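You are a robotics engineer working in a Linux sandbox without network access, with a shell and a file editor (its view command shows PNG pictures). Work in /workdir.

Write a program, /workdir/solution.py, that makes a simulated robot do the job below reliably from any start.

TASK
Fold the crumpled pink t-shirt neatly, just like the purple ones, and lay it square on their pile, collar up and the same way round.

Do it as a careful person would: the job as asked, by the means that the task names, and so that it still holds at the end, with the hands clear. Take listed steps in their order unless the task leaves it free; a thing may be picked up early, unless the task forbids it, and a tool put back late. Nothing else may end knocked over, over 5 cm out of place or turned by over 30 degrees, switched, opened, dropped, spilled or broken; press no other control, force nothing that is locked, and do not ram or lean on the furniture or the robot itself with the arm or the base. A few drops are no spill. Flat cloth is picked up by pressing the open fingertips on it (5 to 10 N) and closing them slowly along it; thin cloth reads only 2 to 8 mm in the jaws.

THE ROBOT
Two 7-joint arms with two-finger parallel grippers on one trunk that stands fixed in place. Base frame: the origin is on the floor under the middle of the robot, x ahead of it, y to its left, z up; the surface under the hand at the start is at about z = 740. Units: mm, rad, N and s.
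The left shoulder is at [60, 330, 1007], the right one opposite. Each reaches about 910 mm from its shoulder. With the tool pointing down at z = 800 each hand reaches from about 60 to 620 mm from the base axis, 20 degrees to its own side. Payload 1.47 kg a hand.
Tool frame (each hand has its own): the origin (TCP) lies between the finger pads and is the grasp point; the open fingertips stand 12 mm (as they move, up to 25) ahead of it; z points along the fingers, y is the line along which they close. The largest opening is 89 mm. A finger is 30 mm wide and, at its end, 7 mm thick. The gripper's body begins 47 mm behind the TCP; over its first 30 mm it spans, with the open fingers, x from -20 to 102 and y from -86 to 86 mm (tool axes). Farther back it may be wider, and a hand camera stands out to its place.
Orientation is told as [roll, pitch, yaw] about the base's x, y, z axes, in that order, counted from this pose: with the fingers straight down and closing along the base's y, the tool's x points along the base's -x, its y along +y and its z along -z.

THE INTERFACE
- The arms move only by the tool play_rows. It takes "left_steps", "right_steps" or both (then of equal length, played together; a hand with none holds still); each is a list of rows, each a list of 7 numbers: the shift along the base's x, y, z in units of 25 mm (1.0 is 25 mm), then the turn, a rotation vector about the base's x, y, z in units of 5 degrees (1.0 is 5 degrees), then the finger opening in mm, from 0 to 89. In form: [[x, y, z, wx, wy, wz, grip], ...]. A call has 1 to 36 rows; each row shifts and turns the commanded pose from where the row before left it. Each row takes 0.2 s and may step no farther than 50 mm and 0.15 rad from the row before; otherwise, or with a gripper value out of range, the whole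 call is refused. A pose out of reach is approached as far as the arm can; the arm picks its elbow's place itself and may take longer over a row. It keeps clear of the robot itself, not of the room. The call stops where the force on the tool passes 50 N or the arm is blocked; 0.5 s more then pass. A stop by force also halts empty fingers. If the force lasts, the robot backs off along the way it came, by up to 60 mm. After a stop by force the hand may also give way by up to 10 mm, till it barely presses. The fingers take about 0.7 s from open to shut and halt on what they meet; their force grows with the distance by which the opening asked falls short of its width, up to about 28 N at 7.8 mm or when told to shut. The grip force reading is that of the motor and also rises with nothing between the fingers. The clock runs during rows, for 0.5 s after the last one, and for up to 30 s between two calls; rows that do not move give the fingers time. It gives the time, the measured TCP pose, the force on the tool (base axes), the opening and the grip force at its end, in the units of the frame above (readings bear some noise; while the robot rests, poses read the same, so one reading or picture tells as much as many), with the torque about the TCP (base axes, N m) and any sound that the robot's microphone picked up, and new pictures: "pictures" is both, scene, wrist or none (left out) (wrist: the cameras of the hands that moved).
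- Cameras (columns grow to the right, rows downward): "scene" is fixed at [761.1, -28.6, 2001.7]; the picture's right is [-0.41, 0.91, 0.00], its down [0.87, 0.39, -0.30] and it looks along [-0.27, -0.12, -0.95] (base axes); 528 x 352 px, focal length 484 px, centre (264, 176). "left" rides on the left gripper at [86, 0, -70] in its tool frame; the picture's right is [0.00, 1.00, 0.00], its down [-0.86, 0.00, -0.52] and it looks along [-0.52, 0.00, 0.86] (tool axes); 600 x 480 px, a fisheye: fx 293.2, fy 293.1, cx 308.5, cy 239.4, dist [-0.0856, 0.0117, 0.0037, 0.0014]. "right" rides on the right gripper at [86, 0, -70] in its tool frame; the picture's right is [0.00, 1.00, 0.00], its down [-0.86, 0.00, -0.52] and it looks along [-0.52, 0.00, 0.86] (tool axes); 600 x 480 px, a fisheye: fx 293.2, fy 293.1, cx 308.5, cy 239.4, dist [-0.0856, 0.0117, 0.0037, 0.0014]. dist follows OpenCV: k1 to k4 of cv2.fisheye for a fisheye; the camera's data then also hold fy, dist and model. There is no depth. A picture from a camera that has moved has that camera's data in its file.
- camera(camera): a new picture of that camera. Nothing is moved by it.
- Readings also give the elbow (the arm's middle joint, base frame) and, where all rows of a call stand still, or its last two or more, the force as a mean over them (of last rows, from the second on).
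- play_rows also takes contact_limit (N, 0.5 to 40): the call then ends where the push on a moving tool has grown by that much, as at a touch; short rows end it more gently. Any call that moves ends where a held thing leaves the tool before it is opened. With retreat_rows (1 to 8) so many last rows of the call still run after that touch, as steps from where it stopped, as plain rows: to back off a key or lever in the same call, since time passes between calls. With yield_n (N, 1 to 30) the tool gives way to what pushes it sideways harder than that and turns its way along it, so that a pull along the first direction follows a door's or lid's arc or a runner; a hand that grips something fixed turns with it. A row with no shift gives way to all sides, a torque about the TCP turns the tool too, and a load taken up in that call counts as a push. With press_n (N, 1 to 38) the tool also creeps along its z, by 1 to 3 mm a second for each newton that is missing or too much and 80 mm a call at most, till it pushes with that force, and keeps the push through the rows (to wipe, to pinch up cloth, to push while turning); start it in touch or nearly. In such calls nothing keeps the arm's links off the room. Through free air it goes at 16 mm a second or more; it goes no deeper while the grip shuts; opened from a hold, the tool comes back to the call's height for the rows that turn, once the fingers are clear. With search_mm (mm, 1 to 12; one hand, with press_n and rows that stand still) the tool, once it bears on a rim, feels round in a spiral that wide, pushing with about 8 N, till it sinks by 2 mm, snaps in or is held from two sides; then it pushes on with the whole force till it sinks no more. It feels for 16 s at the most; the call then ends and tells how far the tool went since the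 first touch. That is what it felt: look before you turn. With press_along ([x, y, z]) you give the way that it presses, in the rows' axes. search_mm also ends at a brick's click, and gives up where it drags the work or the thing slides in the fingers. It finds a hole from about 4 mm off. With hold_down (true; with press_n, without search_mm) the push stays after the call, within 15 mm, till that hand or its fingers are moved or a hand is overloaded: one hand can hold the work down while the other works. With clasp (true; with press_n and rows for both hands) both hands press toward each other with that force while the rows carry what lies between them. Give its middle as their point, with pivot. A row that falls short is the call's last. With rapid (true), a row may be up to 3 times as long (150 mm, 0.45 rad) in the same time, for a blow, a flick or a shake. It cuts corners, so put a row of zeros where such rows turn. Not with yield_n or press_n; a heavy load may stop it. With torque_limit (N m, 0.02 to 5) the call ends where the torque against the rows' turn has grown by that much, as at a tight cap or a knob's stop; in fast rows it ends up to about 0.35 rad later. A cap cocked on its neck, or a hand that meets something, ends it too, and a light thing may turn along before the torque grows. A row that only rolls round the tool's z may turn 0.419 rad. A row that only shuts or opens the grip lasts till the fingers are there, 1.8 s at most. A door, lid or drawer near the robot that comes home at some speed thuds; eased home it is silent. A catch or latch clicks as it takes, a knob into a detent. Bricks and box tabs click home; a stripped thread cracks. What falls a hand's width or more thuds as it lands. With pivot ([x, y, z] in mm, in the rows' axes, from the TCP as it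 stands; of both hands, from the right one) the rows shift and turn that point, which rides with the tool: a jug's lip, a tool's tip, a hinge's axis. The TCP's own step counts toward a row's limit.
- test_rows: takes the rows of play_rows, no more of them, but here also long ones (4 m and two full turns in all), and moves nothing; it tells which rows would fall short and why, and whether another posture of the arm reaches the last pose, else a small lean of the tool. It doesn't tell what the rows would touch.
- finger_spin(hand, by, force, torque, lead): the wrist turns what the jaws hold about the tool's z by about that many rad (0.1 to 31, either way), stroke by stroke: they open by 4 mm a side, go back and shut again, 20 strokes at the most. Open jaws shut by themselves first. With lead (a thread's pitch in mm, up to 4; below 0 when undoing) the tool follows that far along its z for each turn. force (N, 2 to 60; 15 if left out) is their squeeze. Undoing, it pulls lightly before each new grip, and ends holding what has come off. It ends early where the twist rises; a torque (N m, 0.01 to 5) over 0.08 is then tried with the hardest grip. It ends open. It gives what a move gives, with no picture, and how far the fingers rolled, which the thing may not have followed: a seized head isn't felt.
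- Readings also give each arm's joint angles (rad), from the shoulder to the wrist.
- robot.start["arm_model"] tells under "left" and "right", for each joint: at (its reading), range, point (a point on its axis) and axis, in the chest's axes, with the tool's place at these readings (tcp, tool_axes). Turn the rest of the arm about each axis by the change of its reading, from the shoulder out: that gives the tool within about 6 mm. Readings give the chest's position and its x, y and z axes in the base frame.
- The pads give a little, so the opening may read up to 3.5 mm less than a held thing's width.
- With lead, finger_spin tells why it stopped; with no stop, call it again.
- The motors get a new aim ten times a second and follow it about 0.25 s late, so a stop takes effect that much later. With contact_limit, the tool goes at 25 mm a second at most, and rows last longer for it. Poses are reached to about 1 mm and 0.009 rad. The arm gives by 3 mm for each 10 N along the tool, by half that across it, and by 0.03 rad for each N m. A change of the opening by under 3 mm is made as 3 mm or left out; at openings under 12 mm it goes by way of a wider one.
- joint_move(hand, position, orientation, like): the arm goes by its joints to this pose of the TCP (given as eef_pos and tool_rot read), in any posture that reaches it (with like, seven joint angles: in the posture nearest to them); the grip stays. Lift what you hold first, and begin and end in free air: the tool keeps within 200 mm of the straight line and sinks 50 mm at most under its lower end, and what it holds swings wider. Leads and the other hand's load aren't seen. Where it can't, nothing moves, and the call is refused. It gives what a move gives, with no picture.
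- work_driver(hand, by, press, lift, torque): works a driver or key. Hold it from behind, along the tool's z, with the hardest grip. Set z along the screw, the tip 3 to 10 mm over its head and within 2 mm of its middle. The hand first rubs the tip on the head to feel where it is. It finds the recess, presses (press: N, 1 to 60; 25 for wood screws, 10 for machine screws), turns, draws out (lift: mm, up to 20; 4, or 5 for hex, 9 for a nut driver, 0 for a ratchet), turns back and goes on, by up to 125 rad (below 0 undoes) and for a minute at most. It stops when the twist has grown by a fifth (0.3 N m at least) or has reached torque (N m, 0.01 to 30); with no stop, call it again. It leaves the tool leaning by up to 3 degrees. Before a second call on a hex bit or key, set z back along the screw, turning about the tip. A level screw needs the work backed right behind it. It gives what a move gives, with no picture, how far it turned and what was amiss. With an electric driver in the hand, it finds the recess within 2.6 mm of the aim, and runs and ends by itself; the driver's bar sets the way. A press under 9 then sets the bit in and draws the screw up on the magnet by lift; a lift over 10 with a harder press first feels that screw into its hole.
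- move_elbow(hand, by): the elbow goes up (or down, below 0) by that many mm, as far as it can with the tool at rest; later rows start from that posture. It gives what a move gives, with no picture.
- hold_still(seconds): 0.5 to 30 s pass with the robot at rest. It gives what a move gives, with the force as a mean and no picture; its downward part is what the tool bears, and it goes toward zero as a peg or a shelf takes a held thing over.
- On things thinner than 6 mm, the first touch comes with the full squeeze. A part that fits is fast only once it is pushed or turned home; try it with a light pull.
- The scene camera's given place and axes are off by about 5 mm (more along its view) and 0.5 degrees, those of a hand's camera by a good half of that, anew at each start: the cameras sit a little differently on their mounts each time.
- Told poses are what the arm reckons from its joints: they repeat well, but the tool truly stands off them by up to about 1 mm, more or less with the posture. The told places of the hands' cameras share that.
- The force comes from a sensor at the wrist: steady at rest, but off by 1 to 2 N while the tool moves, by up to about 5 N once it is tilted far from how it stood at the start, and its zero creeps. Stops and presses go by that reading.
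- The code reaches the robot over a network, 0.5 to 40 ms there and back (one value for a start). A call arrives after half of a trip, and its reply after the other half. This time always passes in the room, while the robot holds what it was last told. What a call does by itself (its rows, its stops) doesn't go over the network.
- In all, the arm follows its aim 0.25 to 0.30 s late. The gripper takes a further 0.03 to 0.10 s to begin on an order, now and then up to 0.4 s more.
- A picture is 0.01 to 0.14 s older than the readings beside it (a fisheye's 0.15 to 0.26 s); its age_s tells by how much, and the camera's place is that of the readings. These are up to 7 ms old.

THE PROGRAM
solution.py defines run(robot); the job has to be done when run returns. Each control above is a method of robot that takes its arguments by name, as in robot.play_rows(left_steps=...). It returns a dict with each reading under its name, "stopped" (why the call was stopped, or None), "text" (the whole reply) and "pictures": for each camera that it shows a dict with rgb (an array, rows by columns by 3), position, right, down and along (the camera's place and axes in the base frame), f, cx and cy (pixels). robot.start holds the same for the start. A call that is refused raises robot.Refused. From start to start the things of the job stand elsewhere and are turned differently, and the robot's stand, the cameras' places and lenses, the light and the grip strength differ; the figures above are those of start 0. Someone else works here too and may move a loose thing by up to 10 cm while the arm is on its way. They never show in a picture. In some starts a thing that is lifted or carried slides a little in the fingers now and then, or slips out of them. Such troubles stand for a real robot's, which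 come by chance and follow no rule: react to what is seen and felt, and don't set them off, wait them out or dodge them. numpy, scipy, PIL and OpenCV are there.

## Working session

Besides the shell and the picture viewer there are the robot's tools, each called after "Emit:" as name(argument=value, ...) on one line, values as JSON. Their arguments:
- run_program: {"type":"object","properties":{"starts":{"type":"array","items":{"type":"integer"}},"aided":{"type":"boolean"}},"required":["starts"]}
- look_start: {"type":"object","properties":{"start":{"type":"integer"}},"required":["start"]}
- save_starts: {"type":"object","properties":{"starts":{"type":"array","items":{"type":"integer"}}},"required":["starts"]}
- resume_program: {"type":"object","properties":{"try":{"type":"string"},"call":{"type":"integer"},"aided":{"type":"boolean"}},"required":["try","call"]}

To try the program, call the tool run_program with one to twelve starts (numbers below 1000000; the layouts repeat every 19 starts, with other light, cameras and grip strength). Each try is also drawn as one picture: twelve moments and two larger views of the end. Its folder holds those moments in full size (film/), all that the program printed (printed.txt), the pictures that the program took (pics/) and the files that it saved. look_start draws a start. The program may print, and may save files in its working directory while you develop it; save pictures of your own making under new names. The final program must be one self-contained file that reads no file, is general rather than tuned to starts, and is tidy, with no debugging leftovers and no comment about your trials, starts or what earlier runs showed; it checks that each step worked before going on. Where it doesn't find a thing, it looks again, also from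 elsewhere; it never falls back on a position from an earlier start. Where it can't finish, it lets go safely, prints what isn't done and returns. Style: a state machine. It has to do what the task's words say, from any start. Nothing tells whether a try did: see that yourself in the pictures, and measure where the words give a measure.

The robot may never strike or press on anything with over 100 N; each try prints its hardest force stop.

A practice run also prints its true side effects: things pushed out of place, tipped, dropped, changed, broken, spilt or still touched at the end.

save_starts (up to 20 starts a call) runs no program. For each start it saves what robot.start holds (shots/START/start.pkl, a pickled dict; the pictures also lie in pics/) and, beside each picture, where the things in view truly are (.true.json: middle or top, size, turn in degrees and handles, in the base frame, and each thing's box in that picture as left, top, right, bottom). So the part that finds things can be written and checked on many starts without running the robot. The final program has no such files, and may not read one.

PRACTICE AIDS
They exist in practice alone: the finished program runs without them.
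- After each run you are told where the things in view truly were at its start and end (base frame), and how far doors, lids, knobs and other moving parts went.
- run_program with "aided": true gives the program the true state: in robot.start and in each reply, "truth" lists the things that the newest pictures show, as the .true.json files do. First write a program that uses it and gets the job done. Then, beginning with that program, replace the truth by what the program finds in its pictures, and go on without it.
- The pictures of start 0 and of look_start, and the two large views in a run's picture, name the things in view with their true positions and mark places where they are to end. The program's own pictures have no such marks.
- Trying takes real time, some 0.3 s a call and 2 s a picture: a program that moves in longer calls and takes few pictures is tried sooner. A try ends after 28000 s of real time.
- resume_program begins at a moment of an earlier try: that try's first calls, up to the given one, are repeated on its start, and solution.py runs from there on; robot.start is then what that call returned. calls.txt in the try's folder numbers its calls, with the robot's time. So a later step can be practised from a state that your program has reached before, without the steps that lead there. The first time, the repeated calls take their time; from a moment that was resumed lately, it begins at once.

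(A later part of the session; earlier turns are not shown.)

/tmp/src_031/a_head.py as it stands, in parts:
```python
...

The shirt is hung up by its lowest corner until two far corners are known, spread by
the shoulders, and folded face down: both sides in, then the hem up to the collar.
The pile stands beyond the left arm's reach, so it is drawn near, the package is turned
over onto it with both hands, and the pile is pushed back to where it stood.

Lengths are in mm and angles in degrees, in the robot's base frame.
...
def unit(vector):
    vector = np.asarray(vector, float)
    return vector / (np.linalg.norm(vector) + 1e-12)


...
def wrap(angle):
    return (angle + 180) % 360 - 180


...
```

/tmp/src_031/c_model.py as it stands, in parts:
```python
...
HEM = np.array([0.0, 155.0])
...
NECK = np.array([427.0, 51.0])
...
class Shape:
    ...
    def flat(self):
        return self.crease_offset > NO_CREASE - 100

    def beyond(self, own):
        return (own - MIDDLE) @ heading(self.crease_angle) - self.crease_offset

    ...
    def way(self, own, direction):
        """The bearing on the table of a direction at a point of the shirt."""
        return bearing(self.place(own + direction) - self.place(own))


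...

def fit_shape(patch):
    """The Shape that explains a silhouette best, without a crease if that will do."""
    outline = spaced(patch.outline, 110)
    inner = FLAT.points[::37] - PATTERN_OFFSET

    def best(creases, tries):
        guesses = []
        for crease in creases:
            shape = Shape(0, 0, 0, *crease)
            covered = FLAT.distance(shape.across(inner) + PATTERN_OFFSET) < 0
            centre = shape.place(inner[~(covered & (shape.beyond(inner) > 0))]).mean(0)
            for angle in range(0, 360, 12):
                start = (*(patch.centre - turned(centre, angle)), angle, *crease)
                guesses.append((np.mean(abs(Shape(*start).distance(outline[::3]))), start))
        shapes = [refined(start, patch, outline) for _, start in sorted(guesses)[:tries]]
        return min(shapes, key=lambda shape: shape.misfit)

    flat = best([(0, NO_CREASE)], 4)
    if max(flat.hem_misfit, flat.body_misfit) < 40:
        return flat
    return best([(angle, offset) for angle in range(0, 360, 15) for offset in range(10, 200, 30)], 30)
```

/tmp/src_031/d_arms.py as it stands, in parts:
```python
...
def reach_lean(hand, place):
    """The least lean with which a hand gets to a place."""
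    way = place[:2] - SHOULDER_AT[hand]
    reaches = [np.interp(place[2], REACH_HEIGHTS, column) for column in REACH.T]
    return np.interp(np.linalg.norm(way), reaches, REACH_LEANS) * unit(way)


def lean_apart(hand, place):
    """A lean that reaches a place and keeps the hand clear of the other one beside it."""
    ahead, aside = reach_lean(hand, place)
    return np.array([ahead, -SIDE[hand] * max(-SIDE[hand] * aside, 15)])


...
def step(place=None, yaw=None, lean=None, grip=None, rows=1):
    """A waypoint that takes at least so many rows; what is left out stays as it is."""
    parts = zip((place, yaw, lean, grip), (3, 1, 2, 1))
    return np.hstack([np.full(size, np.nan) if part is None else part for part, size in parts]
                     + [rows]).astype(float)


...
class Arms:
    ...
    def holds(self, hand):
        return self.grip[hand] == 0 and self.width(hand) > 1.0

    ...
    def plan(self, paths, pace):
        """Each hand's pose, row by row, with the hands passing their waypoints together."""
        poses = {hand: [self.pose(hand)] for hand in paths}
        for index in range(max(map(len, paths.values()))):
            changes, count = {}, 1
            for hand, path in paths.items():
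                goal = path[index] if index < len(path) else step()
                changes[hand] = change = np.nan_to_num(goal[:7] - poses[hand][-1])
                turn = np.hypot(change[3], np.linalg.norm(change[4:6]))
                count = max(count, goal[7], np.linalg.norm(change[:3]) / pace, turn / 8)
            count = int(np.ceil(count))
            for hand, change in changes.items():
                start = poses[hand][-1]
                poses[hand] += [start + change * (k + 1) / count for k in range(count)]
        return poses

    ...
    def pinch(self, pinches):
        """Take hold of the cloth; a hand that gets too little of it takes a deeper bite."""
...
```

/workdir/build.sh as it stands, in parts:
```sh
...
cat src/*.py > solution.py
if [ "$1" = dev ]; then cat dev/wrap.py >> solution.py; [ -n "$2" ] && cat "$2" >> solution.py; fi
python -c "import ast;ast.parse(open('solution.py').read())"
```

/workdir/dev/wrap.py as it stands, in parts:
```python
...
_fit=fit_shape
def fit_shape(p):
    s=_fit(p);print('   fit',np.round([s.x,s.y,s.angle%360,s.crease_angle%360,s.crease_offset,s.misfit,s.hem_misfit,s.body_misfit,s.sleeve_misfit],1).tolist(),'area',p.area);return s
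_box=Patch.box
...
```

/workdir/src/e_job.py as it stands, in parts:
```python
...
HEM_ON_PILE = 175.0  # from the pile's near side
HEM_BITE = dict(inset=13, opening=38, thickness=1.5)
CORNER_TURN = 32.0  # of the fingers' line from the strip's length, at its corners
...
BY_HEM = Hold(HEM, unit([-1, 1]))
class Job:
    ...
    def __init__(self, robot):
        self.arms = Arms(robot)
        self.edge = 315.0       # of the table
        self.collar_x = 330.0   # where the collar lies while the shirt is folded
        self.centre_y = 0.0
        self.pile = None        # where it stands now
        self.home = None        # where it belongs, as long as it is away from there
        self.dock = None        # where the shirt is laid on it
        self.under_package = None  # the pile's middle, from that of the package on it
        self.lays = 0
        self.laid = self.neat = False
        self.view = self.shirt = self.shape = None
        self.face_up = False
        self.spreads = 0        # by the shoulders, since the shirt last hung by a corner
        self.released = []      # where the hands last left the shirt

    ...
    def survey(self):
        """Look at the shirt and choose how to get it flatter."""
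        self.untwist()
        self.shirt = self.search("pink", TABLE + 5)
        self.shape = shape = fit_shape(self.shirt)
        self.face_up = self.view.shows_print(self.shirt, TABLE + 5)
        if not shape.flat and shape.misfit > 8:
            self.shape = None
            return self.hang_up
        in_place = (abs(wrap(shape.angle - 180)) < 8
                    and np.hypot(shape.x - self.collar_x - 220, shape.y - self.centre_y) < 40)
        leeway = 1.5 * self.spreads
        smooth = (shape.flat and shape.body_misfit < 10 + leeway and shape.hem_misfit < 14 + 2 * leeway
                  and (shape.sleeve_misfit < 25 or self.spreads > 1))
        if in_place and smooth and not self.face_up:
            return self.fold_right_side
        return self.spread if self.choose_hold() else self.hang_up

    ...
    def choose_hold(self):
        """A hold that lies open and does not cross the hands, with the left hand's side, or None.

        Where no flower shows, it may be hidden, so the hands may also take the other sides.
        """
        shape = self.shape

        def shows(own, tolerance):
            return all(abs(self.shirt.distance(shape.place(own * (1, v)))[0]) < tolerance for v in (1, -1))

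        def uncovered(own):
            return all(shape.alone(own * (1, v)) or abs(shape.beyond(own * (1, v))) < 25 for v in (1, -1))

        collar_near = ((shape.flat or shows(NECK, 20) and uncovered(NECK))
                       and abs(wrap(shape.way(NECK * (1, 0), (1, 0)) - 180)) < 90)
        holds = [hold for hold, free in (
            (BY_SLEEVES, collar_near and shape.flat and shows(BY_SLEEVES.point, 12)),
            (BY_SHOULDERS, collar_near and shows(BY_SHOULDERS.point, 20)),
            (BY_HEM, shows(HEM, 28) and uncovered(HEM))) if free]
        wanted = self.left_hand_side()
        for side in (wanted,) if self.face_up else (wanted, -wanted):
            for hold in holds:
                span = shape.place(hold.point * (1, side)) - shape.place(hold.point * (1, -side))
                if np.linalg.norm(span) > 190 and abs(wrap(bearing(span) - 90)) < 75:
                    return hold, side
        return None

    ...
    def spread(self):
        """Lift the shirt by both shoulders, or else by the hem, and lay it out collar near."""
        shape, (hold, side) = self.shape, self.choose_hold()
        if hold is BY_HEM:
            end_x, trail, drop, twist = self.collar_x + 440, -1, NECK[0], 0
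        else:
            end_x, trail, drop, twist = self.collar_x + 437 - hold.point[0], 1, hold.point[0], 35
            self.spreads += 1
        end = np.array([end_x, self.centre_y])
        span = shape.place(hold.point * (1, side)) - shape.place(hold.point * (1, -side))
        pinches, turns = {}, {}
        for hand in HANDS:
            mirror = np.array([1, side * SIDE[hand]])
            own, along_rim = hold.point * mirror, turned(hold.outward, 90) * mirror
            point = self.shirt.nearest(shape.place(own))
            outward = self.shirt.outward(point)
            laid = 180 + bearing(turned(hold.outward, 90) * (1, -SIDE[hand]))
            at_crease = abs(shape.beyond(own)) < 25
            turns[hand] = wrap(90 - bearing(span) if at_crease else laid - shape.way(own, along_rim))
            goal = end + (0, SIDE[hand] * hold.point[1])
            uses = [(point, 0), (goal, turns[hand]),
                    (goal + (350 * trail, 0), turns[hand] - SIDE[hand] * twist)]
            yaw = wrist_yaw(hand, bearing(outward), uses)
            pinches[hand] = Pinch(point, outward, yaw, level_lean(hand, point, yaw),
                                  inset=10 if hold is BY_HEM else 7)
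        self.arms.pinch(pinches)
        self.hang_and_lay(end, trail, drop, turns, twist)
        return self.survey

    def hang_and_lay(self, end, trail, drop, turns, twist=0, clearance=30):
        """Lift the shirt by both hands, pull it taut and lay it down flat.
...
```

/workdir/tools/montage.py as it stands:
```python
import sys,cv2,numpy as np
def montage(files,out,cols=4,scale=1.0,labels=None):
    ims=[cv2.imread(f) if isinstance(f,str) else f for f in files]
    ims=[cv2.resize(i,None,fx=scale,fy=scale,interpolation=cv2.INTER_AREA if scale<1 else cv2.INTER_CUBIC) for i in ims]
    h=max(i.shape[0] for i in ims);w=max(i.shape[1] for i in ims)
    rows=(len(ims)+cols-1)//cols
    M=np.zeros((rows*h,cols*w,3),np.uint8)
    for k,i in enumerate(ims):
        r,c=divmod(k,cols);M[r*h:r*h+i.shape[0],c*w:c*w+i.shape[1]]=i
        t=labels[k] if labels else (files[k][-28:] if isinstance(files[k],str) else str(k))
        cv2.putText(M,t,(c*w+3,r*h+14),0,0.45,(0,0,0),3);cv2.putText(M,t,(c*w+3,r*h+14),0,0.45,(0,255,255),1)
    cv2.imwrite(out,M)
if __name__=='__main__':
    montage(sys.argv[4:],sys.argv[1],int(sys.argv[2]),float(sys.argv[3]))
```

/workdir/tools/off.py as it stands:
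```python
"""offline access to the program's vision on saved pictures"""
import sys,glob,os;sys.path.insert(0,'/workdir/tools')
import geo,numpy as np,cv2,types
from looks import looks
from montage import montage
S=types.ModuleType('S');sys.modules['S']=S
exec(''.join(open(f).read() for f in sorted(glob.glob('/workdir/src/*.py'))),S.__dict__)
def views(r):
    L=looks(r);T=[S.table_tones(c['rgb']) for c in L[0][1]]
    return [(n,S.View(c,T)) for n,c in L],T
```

```bash
cd /workdir; cat tools/fold.py; cat tools/decide.py; XR='(260,520)' YR='(-280,280)' COLS=3 python tools/looks.py 'runs/031_start37' 0.9 5 11 2>&1 | tail -3
```

```text
"""fold.py RUN starts [which] : the looks from the flat shirt to the checked package (which: attempt, default 0)"""
import sys,glob,os,re; sys.path.insert(0,'/workdir/tools')
import geo,numpy as np,cv2
from montage import montage
def shots(r):
    """[(state, hands, TCP, file)] for every picture call of the log"""
    fs={}
    for f in glob.glob(r+'/pics/*.png'):
        if 'scene' not in f: fs.setdefault(int(os.path.basename(f).split('_')[0]),[]).append(f)
    keys=sorted(fs);state='';calls=[]
    for l in open(r+'/log.txt'):
        if l.startswith('== '): state=l.split()[1]
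        if l.startswith('#') and ' PIC ' in l: calls.append(state)
    keys=keys[-len(calls):]
    return [(st,k,sorted(fs[k])) for st,k in zip(calls,keys)]
if __name__=='__main__':
    run=sys.argv[1];res=float(os.environ.get('RES',1.8));ims=[];lab=[];rows=[]
    for s in sys.argv[2].split(','):
        s,_,w=s.partition(':');w=int(w or 0)
        sh=[(st,k,geo.load_pic(f[-1])) for st,k,f in shots(f'/workdir/runs/{run}_start{s}')]
        sh=[x for x in sh if x[2]['position'][2]>1100]
        begins=[i for i in range(1,len(sh)) if sh[i][0]=='fold_right_side' and sh[i-1][0]!='fold_right_side']
        if not begins: continue
        i=begins[w];row=[sh[i-1]]
        for x in sh[i:]:
            if x[0] in('draw_pile','lay_hem_on_pile'): continue
            if x[0] not in('fold_right_side','fold_left_side','turn_hem_back','fold_collar_over','check_stack'): break
            row.append(x)
        cy=np.mean([geo.load_pic(f)['position'][1] for st,k,F in shots(f'/workdir/runs/{run}_start{s}') if k==row[0][1] for f in F])
        rows.append([(f'{s} {k} {st[:9]}',geo.topview(c,z=818 if st=='check_stack' else 750,xr=(260,830),yr=(cy-w2,cy+w2),res=res)) for j,(st,k,c) in enumerate(row) for w2 in [260 if j<3 else 215 if j<4 else 140]])
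    W=max(sum(i.shape[1] for _,i in r) for r in rows);out=[]
    for r in rows:
        for l,i in r: cv2.putText(i,l,(25,12),0,0.42,(0,0,0),3);cv2.putText(i,l,(25,12),0,0.42,(0,255,255),1)
        im=np.hstack([i for _,i in r]);out.append(np.pad(im,((0,2),(0,W-im.shape[1]),(0,0))))
    cv2.imwrite('/workdir/view/m.png',np.vstack(out))
"""decide.py run:look,... : draws the fit and the chosen hold of saved looks"""
import sys;sys.path.insert(0,'/workdir/tools')
from off import *
from looks import tv
from multiprocessing import Pool
def one(spec):
    r,n=spec.split(':');run='/workdir/runs/'+r.replace('s','_start')
    L=looks(run);T=[S.table_tones(c['rgb']) for c in L[0][1]]
    cams=dict(L)[n];view=S.View(cams,T)
    job=S.Job.__new__(S.Job);job.view=view;job.shirt=view.patch('pink',S.TABLE+5);job.shape=sh=S.fit_shape(job.shirt)
    job.face_up=view.shows_print(job.shirt,S.TABLE+5)
    xr,yr,res=(230,860),(-320,400),float(os.environ.get('RES',2))
    im=tv(cams,xr,yr,res)
    px=lambda p:(int((yr[1]-p[1])/res),int((xr[1]-p[0])/res))
    for p in sh.place(S.FLAT_OUTLINE): cv2.circle(im,px(p),1,(0,255,0),-1)
    txt=[]
    for h in [S.BY_SLEEVES,S.BY_SHOULDERS,S.BY_HEM]+[S.Hold(S.NECK,None)]:
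        for m in (1,-1):
            o=h.point*(1,m);txt.append(f"{job.shirt.distance(sh.place(o))[0]:.0f}{'a' if sh.alone(o) else ''}{'c' if abs(sh.beyond(o))<25 else ''}")
    ch=job.choose_hold() if hasattr(job,'choose_hold') else (job.free_hold(),job.left_hand_side())
    if ch and ch[0]:
        for m,c in((1,(255,0,0)),(-1,(0,0,255))): cv2.circle(im,px(job.shirt.nearest(sh.place(ch[0].point*(1,m*ch[1])))),5,c,2)
    print(spec,np.round([sh.angle%360,sh.crease_angle%360,sh.crease_offset,sh.misfit,sh.hem_misfit,sh.body_misfit,sh.sleeve_misfit],1).tolist(),'up',job.face_up,' '.join(txt),'->',ch and ch[0] and (ch[0].point.tolist(),ch[1]),flush=True)
    return im
if __name__=='__main__':
    specs=sys.argv[1].split(',')
    with Pool(2) as p: ims=p.map(one,specs)
    montage(ims,'/workdir/view/m.png',int(os.environ.get('COLS',5)),1,specs)
```

View /workdir/view/m.png

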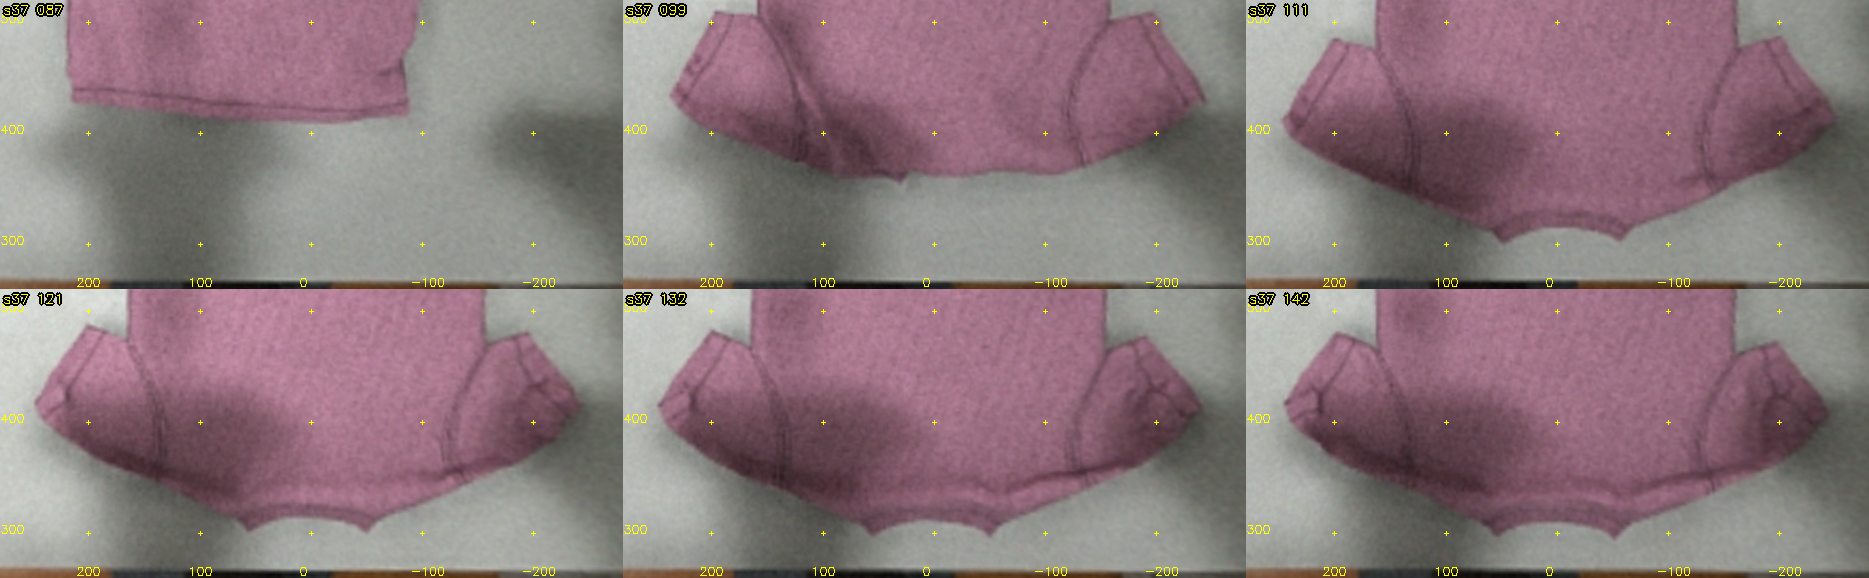

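```bash
cd /workdir; RES=1.6 python tools/fold.py 031 28,31,26 2>&1 | tail -3
```

```text
(no output)
```

View /workdir/view/m.png

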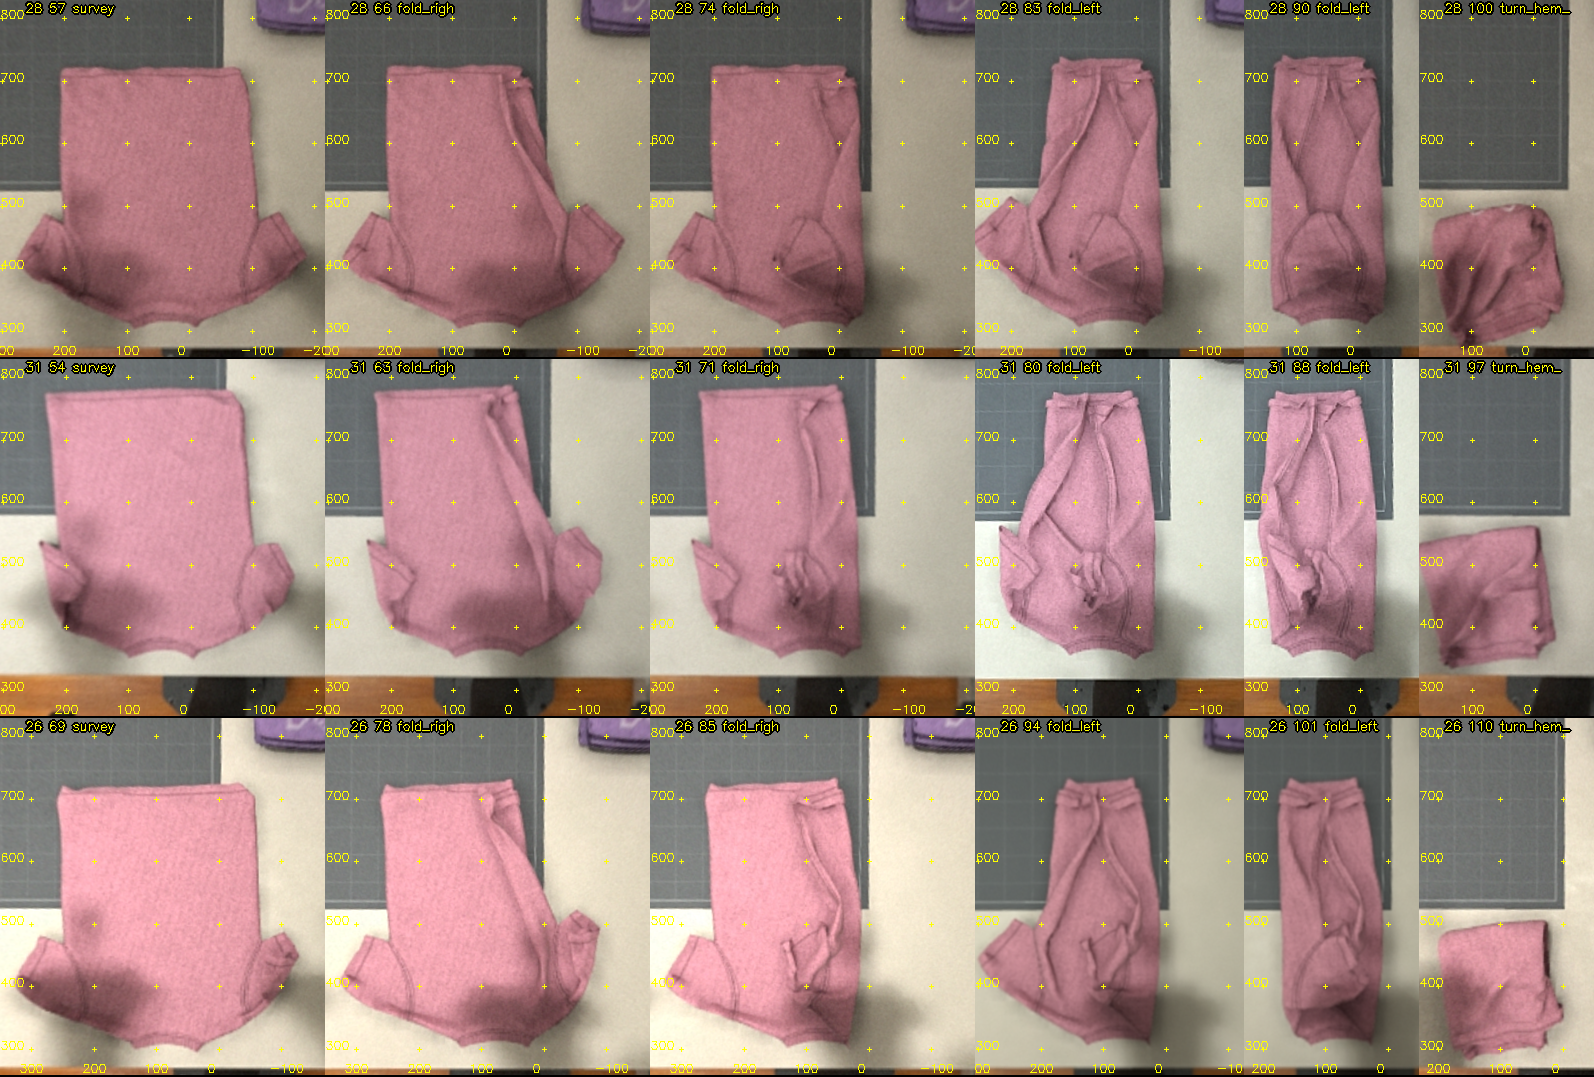

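```bash
cd /workdir; for d in runs/030_start14 runs/031_start{20,21,22,26,27,28,30,31,32,34,37}; do echo "--- $d"; awk '/^== turn_hem_back/{p=1} /^== draw_pile/{p=0} /^== lay_hem/{p=1} /^== check_stack/{p=0} /^== let_go/{p=0} p' $d/log.txt | grep -E "^==|^#" | sed -E 's/^== (.*)/\n\1:/; s/^#.* L\[.*w([0-9.]+) .*R\[.*w([0-9.]+) .*/\1\/\2/; s/^#.*\] w([0-9.]+) .*/(\1)/' | tr '\n' ' ' | sed -E 's/(88|89)\.[0-9]\/(88|89)\.[0-9]//g'; echo; done
```

```text
--- runs/030_start14
 turn_hem_back:  37.6/37.6 37.6/37.6 3.2/0.0 (24.4) (48.4) (48.4) (3.6) 3.2/3.6 27.6/27.6   lay_hem_on_pile:   38.0/37.6 38.0/37.6 5.6/3.6 5.6/3.2 27.6/27.6  fold_collar_over:   30.0/30.4 30.0/30.4 2.4/3.2 2.4/3.2 28.0/27.6 
--- runs/031_start20
 turn_hem_back:  38.0/38.4 38.0/38.4 3.6/3.6 3.6/3.6 27.9/27.6  
--- runs/031_start21
 turn_hem_back:  38.0/37.6 38.0/37.6 2.4/2.8 2.4/2.8 27.6/27.6   lay_hem_on_pile:   38.0/38.4 38.0/38.4 2.8/4.0 2.8/4.0 28.4/27.6  fold_collar_over:   29.6/29.6 29.6/29.6 2.8/2.0 2.8/2.0 27.6/28.1 
--- runs/031_start22
 turn_hem_back:  38.0/38.0 38.0/38.0 2.9/2.3 2.3/2.3 27.5/28.4   lay_hem_on_pile:   38.0/38.3 38.0/38.3 3.6/2.9 3.6/2.9 28.4/28.4  fold_collar_over:   30.1/30.1 30.1/30.1 2.0/4.3 2.0/4.0 27.5/28.1 
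--- runs/031_start26
 turn_hem_back:  37.5/38.1 37.5/38.1 3.3/1.5 2.7/1.5 28.5/27.9  
--- runs/031_start27
 turn_hem_back:  38.3/38.3 38.3/38.3 3.6/3.6 3.2/3.2 28.4/27.5  
--- runs/031_start28
 turn_hem_back:  38.0/38.0 38.0/38.0 4.0/1.5 4.0/1.5 28.0/27.5  
--- runs/031_start30
 turn_hem_back:  38.5/37.6 38.5/37.6 3.5/2.4 3.3/2.0 27.5/27.5  
--- runs/031_start31
 turn_hem_back:  37.8/37.8 37.8/37.8 3.5/1.6 3.1/1.6 28.1/28.1  
--- runs/031_start32
 turn_hem_back:  38.3/38.1 38.3/38.1 2.4/0.8 (23.5) (47.5) (47.5) (4.9) 2.4/4.3 28.4/27.5   lay_hem_on_pile: 88.8/86.4 88.8/86.4 38.1/38.1 38.1/38.3 3.5/4.3 3.2/4.1 28.4/28.1  fold_collar_over:   30.0/29.7 30.0/29.7 2.4/0.0 (24.0) (40.0) (40.0) (3.2) 1.9/3.2 28.4/27.5 
--- runs/031_start34
 turn_hem_back:  38.4/38.0 38.4/38.0 3.2/3.2 3.2/3.2 28.1/28.4   lay_hem_on_pile:   38.0/37.6 38.0/37.6 4.0/4.8 3.6/4.4 27.6/28.1  fold_collar_over:   29.6/30.0 29.6/30.0 2.4/3.2 2.4/3.2 27.6/27.6 
--- runs/031_start37
 turn_hem_back:  37.5/38.5 37.5/38.5 2.8/0.8 (24.0) (48.0) (48.0) (4.8) 2.8/4.8 28.5/28.5   lay_hem_on_pile: 88.8/87.2 88.8/87.2 38.0/38.0 38.0/38.0 4.5/4.8 4.0/4.8 28.0/28.5  fold_collar_over:   30.0/29.5 30.0/29.5 3.2/3.2 2.8/3.2 27.5/28.5 
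```

```bash
cd /workdir; RES=1.6 python tools/fold.py 031 22,32,27 2>&1 | tail -3; cp view/m.png view/m1.png; RES=1.6 python tools/fold.py 031 30,34,37 2>&1 | tail -3
```

```text
(no output)
```

View /workdir/view/m1.png

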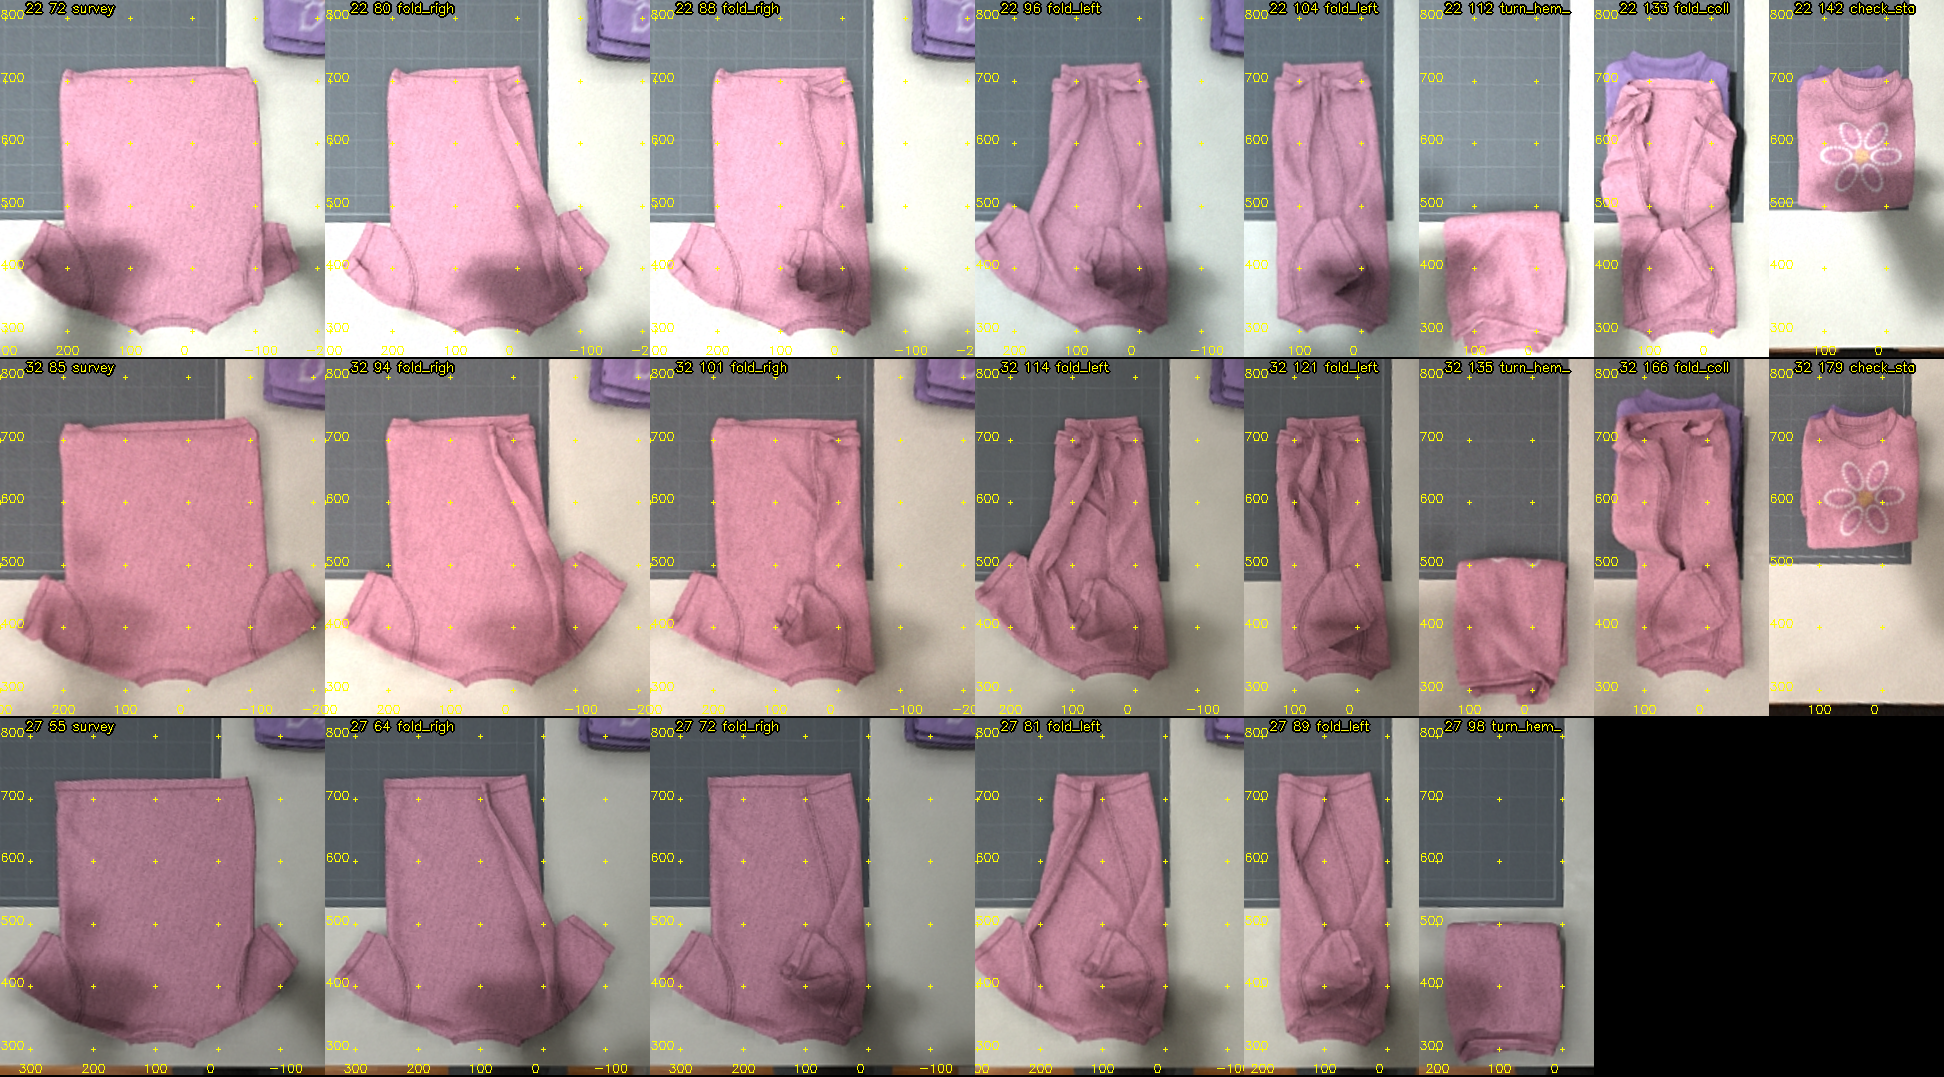

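View /workdir/view/m.png

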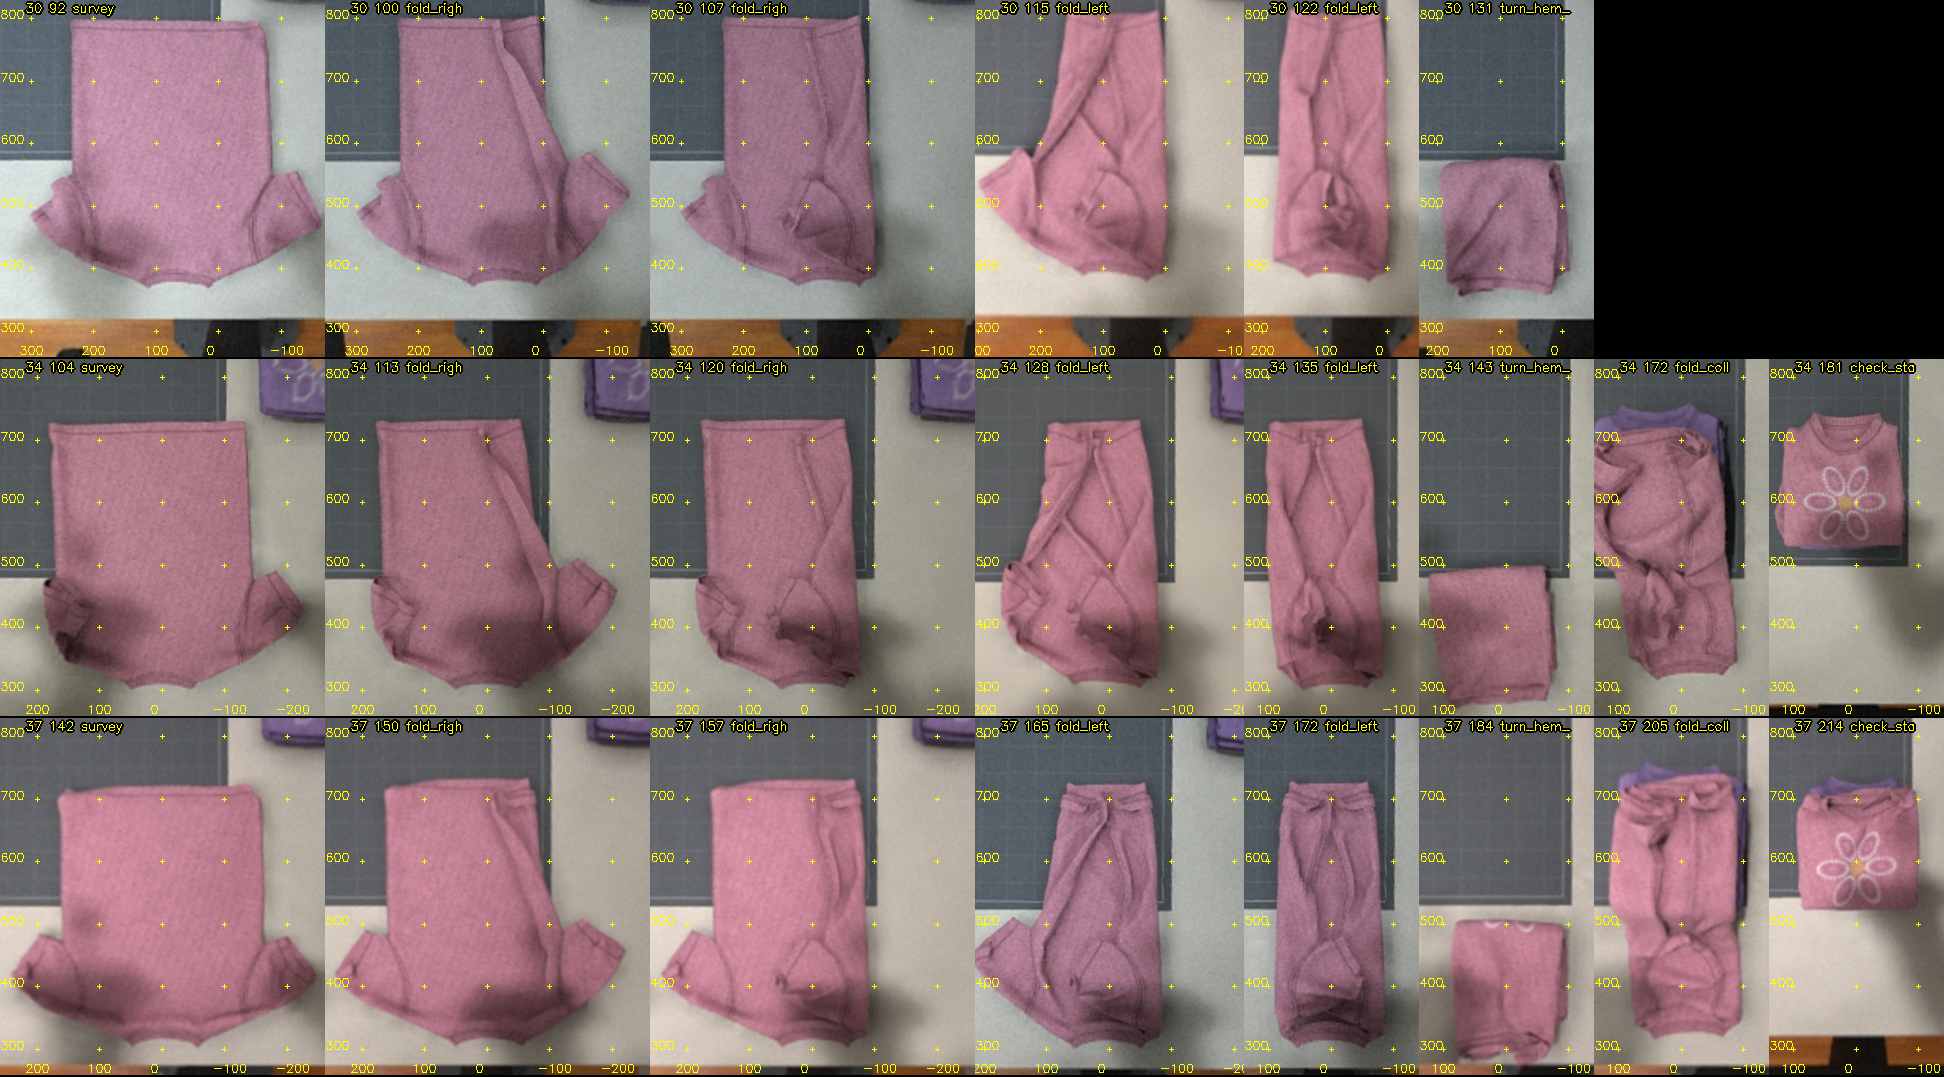

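```bash
cd /workdir; python - <<'EOF'
import re
def sub(f,a,b):
    s=open(f).read(); assert s.count(a)==1,(f,a,s.count(a)); open(f,'w').write(s.replace(a,b))
A='src/d_arms.py';J='src/e_job.py';M='src/c_model.py';H='src/a_head.py'
sub(H,'''The shirt is hung up by its lowest corner until two far corners are known, spread by
the shoulders, and folded face down: both sides in, then the hem up to the collar.
The pile stands beyond the left arm's reach, so it is drawn near, the package is turned
over onto it with both hands, and the pile is pushed back to where it stood.
''','''The shirt is hung up by one corner, stretched between that and the lowest one, and spread
by the shoulders and the hem in turn until it lies flat, face down. Its sides are folded in.
The pile stands beyond the left arm's reach, so it is drawn near; the hem half is laid on it,
the collar half is folded over on top, and the pile is slid back to where it stood.
A package that is not neat is taken off again and folded afresh.
''')
sub(A,'''def lean_apart(hand, place):''','''def within_reach(hand, pose):
    """A pose with as much more lean as it takes to get there."""
    needed = reach_lean(hand, pose[:3])
    lack = max(np.linalg.norm(needed) - 3 - pose[4:6] @ unit(needed), 0)
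    return pose + np.r_[0, 0, 0, 0, lack * unit(needed), 0]


def lean_apart(hand, place):''')
sub(A,'''                goal = path[index] if index < len(path) else step()
                changes[hand] = change = np.nan_to_num(goal[:7] - poses[hand][-1])
''','''                last, goal = poses[hand][-1], path[index] if index < len(path) else step()
                pose = within_reach(hand, np.where(np.isnan(goal[:7]), last, goal[:7]))
                changes[hand] = change = pose - last
''')
sub(M,'''def fit_shape(patch):
    """The Shape that explains a silhouette best, without a crease if that will do."""
''','''def fit_shape(patch, spread):
    """The Shape that explains a silhouette best, without a crease if that will do.

    A shirt that has just been `spread` has pleats rather than a crease, so there less will do.
    """
''')
sub(M,'''    if max(flat.hem_misfit, flat.body_misfit) < 40:
''','''    if max(flat.hem_misfit, flat.body_misfit) < 40 or spread and flat.misfit < 15 and flat.collar_near(25):
''')
sub(M,'''    def beyond(self, own):''','''    def collar_near(self, tolerance):
        """Whether the collar points toward the robot."""
        return abs(wrap(self.way(NECK * (1, 0), (1, 0)) - 180)) < tolerance

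    def beyond(self, own):''')
sub(J,'''HEM_BITE = dict(inset=13, opening=38, thickness=1.5)''','''HEM_BITE = dict(inset=15, opening=42, thickness=2.2)  # it has to catch the folded sides too''')
sub(J,'''        self.spreads = 0        # by the shoulders, since the shirt last hung by a corner
''','''        self.spreads = []       # the holds used since the shirt last hung by a corner
''')
sub(J,'''fit_shape(self.shirt)''','''fit_shape(self.shirt, bool(self.spreads))''')
sub(J,'''        in_place = (abs(wrap(shape.angle - 180)) < 8
                    and np.hypot(shape.x - self.collar_x - 220, shape.y - self.centre_y) < 40)
        leeway = 1.5 * self.spreads
        smooth = (shape.flat and shape.body_misfit < 10 + leeway and shape.hem_misfit < 14 + 2 * leeway
                  and (shape.sleeve_misfit < 25 or self.spreads > 1))
''','''        in_place = shape.collar_near(6) and np.hypot(shape.x - self.collar_x - 220, shape.y - self.centre_y) < 40
        leeway = max(len(self.spreads) - 3, 0)
        smooth = (shape.flat and shape.body_misfit < 12 + 1.5 * leeway
                  and shape.hem_misfit < 26 + 2 * leeway and shape.sleeve_misfit < 28 + 6 * leeway)
''')
sub(J,'''        Where no flower shows, it may be hidden, so the hands may also take the other sides.
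''','''        The two ends take turns, since each frees what the other has pleated or tucked in.
        Where no flower shows, it may be hidden, so the hands may also take the other sides.
''')
sub(J,'''        collar_near = ((shape.flat or shows(NECK, 20) and uncovered(NECK))
                       and abs(wrap(shape.way(NECK * (1, 0), (1, 0)) - 180)) < 90)
''','''        collar_near = shape.collar_near(90) and (shape.flat or shows(NECK, 20) and uncovered(NECK))
''')
sub(J,'''            (BY_HEM, shows(HEM, 28) and uncovered(HEM))) if free]
''','''            (BY_HEM, shows(HEM, 70 if shape.flat else 28) and uncovered(HEM))) if free]
        if self.spreads and self.spreads[-1] is not BY_HEM:
            holds.reverse()
''')
sub(J,'''        self.spreads = 0
''','''        self.spreads = []
''')
sub(J,'''            self.spreads += 1
''','')
sub(J,'''        self.arms.pinch(pinches)
        self.hang_and_lay(end, trail, drop, turns, twist)
''','''        self.spreads.append(hold)
        self.arms.pinch(pinches)
        self.hang_and_lay(end, trail, drop, turns, twist)
''')
sub(J,'''"""Lift the shirt by both shoulders, or else by the hem, and lay it out collar near."""''','''"""Lift the shirt by both shoulders or by the hem, and lay it out collar near."""''')
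sub('dev/wrap.py','''def fit_shape(p):
    s=_fit(p)''','''def fit_shape(p,q):
    s=_fit(p,q)''')
sub('tools/decide.py','''job.shape=sh=S.fit_shape(job.shirt)''','''job.spreads=[S.BY_SHOULDERS] if os.environ.get('SPREAD') else [];job.shape=sh=S.fit_shape(job.shirt,bool(job.spreads))''')
EOF
./build.sh; cat tools/off.py; SPREAD=1 RES=2.2 COLS=5 python tools/decide.py 031s21:045,031s21:062,031s22:042,031s30:045,031s30:057,031s30:069,031s30:080,031s32:041,031s32:059,031s34:045,031s34:083,031s36:043,022s2:043,031s37:066,031s34:093
```

```text
"""offline access to the program's vision on saved pictures"""
import sys,glob,os;sys.path.insert(0,'/workdir/tools')
import geo,numpy as np,cv2,types
from looks import looks
from montage import montage
S=types.ModuleType('S');sys.modules['S']=S
exec(''.join(open(f).read() for f in sorted(glob.glob('/workdir/src/*.py'))),S.__dict__)
def views(r):
    L=looks(r);T=[S.table_tones(c['rgb']) for c in L[0][1]]
    return [(n,S.View(c,T)) for n,c in L],T
031s22:042 [171.2, 0.0, 400.0, 11.4, 28.9, 37.4, 74.7] up False 0a 40a -1a 27a 28a 8a 27a 32a -> ([0.0, 155.0], -1)
031s21:045 [179.7, 0.0, 400.0, 12.3, 61.3, 51.2, 83.9] up False -5a -2a 4a 1a 61a 18a 7a 3a -> ([0.0, 155.0], -1)
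031s30:045 [180.9, 0.0, 400.0, 8.9, 42.6, 46.4, 72.2] up False -8a -1a 2a 1a 43a 10a 6a 5a -> ([0.0, 155.0], -1)
031s21:062 [176.6, 0.0, 400.0, 6.7, 28.9, 10.9, 57.1] up False -13a 2a -1a 6a 29a 2a 7a 6a -> ([0.0, 155.0], -1)
031s30:057 [180.9, 0.0, 400.0, 9.8, 56.4, 26.6, 60.6] up False -12a -2a 0a 2a 56a 8a 6a 7a -> ([0.0, 155.0], -1)
031s30:080 [189.5, 0.0, 400.0, 9.8, 13.7, 36.9, 82.7] up False 40a 12a 22a 1a 13a 2a 7a 8a -> ([0.0, 155.0], -1)
031s30:069 [172.8, 0.0, 400.0, 9.4, 9.1, 30.4, 72.6] up False 7a 35a 11a 11a 9a 7a 29a 23a -> ([0.0, 155.0], -1)
031s32:041 [180.9, 0.0, 400.0, 13.0, 111.1, 79.7, 96.3] up False -3a -6a -4a 0a 110a 18a 1a 4a -> ([394.0, 120.0], -1)
031s32:059 [169.8, 0.0, 400.0, 9.6, 16.3, 50.6, 91.6] up False 13a 43a 11a 12a 16a 1a 29a 26a -> ([0.0, 155.0], -1)
031s34:083 [171.1, 0.0, 400.0, 8.9, 19.3, 32.3, 68.9] up False 5a 38a 2a 18a 19a 2a 22a 29a -> ([0.0, 155.0], -1)
031s34:045 [167.6, 0.0, 400.0, 11.5, 34.7, 34.0, 65.2] up False 9a 38a 5a 21a 34a 3a 26a 27a -> ([0.0, 155.0], -1)
022s2:043 [179.9, 0.0, 400.0, 11.5, 75.0, 54.7, 77.6] up False -18a -4a -1a 2a 74a 9a 7a 5a -> ([394.0, 120.0], -1)
031s36:043 [95.3, 188.6, 99.5, 8.1, 0.0, 47.5, 51.7] up False 2a -20a -26a -4a -3a -86 -6a 14a -> None
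031s37:066 [179.0, 0.0, 400.0, 6.8, 21.3, 23.7, 8.3] up True 2a 3a 10a 6a 21a 23a 21a 10a -> None
031s34:093 [193.7, 0.0, 400.0, 5.6, 7.9, 13.6, 64.0] up False 6a 11a 3a 9a 7a -1a 3a 6a -> ([0.0, 155.0], -1)
```

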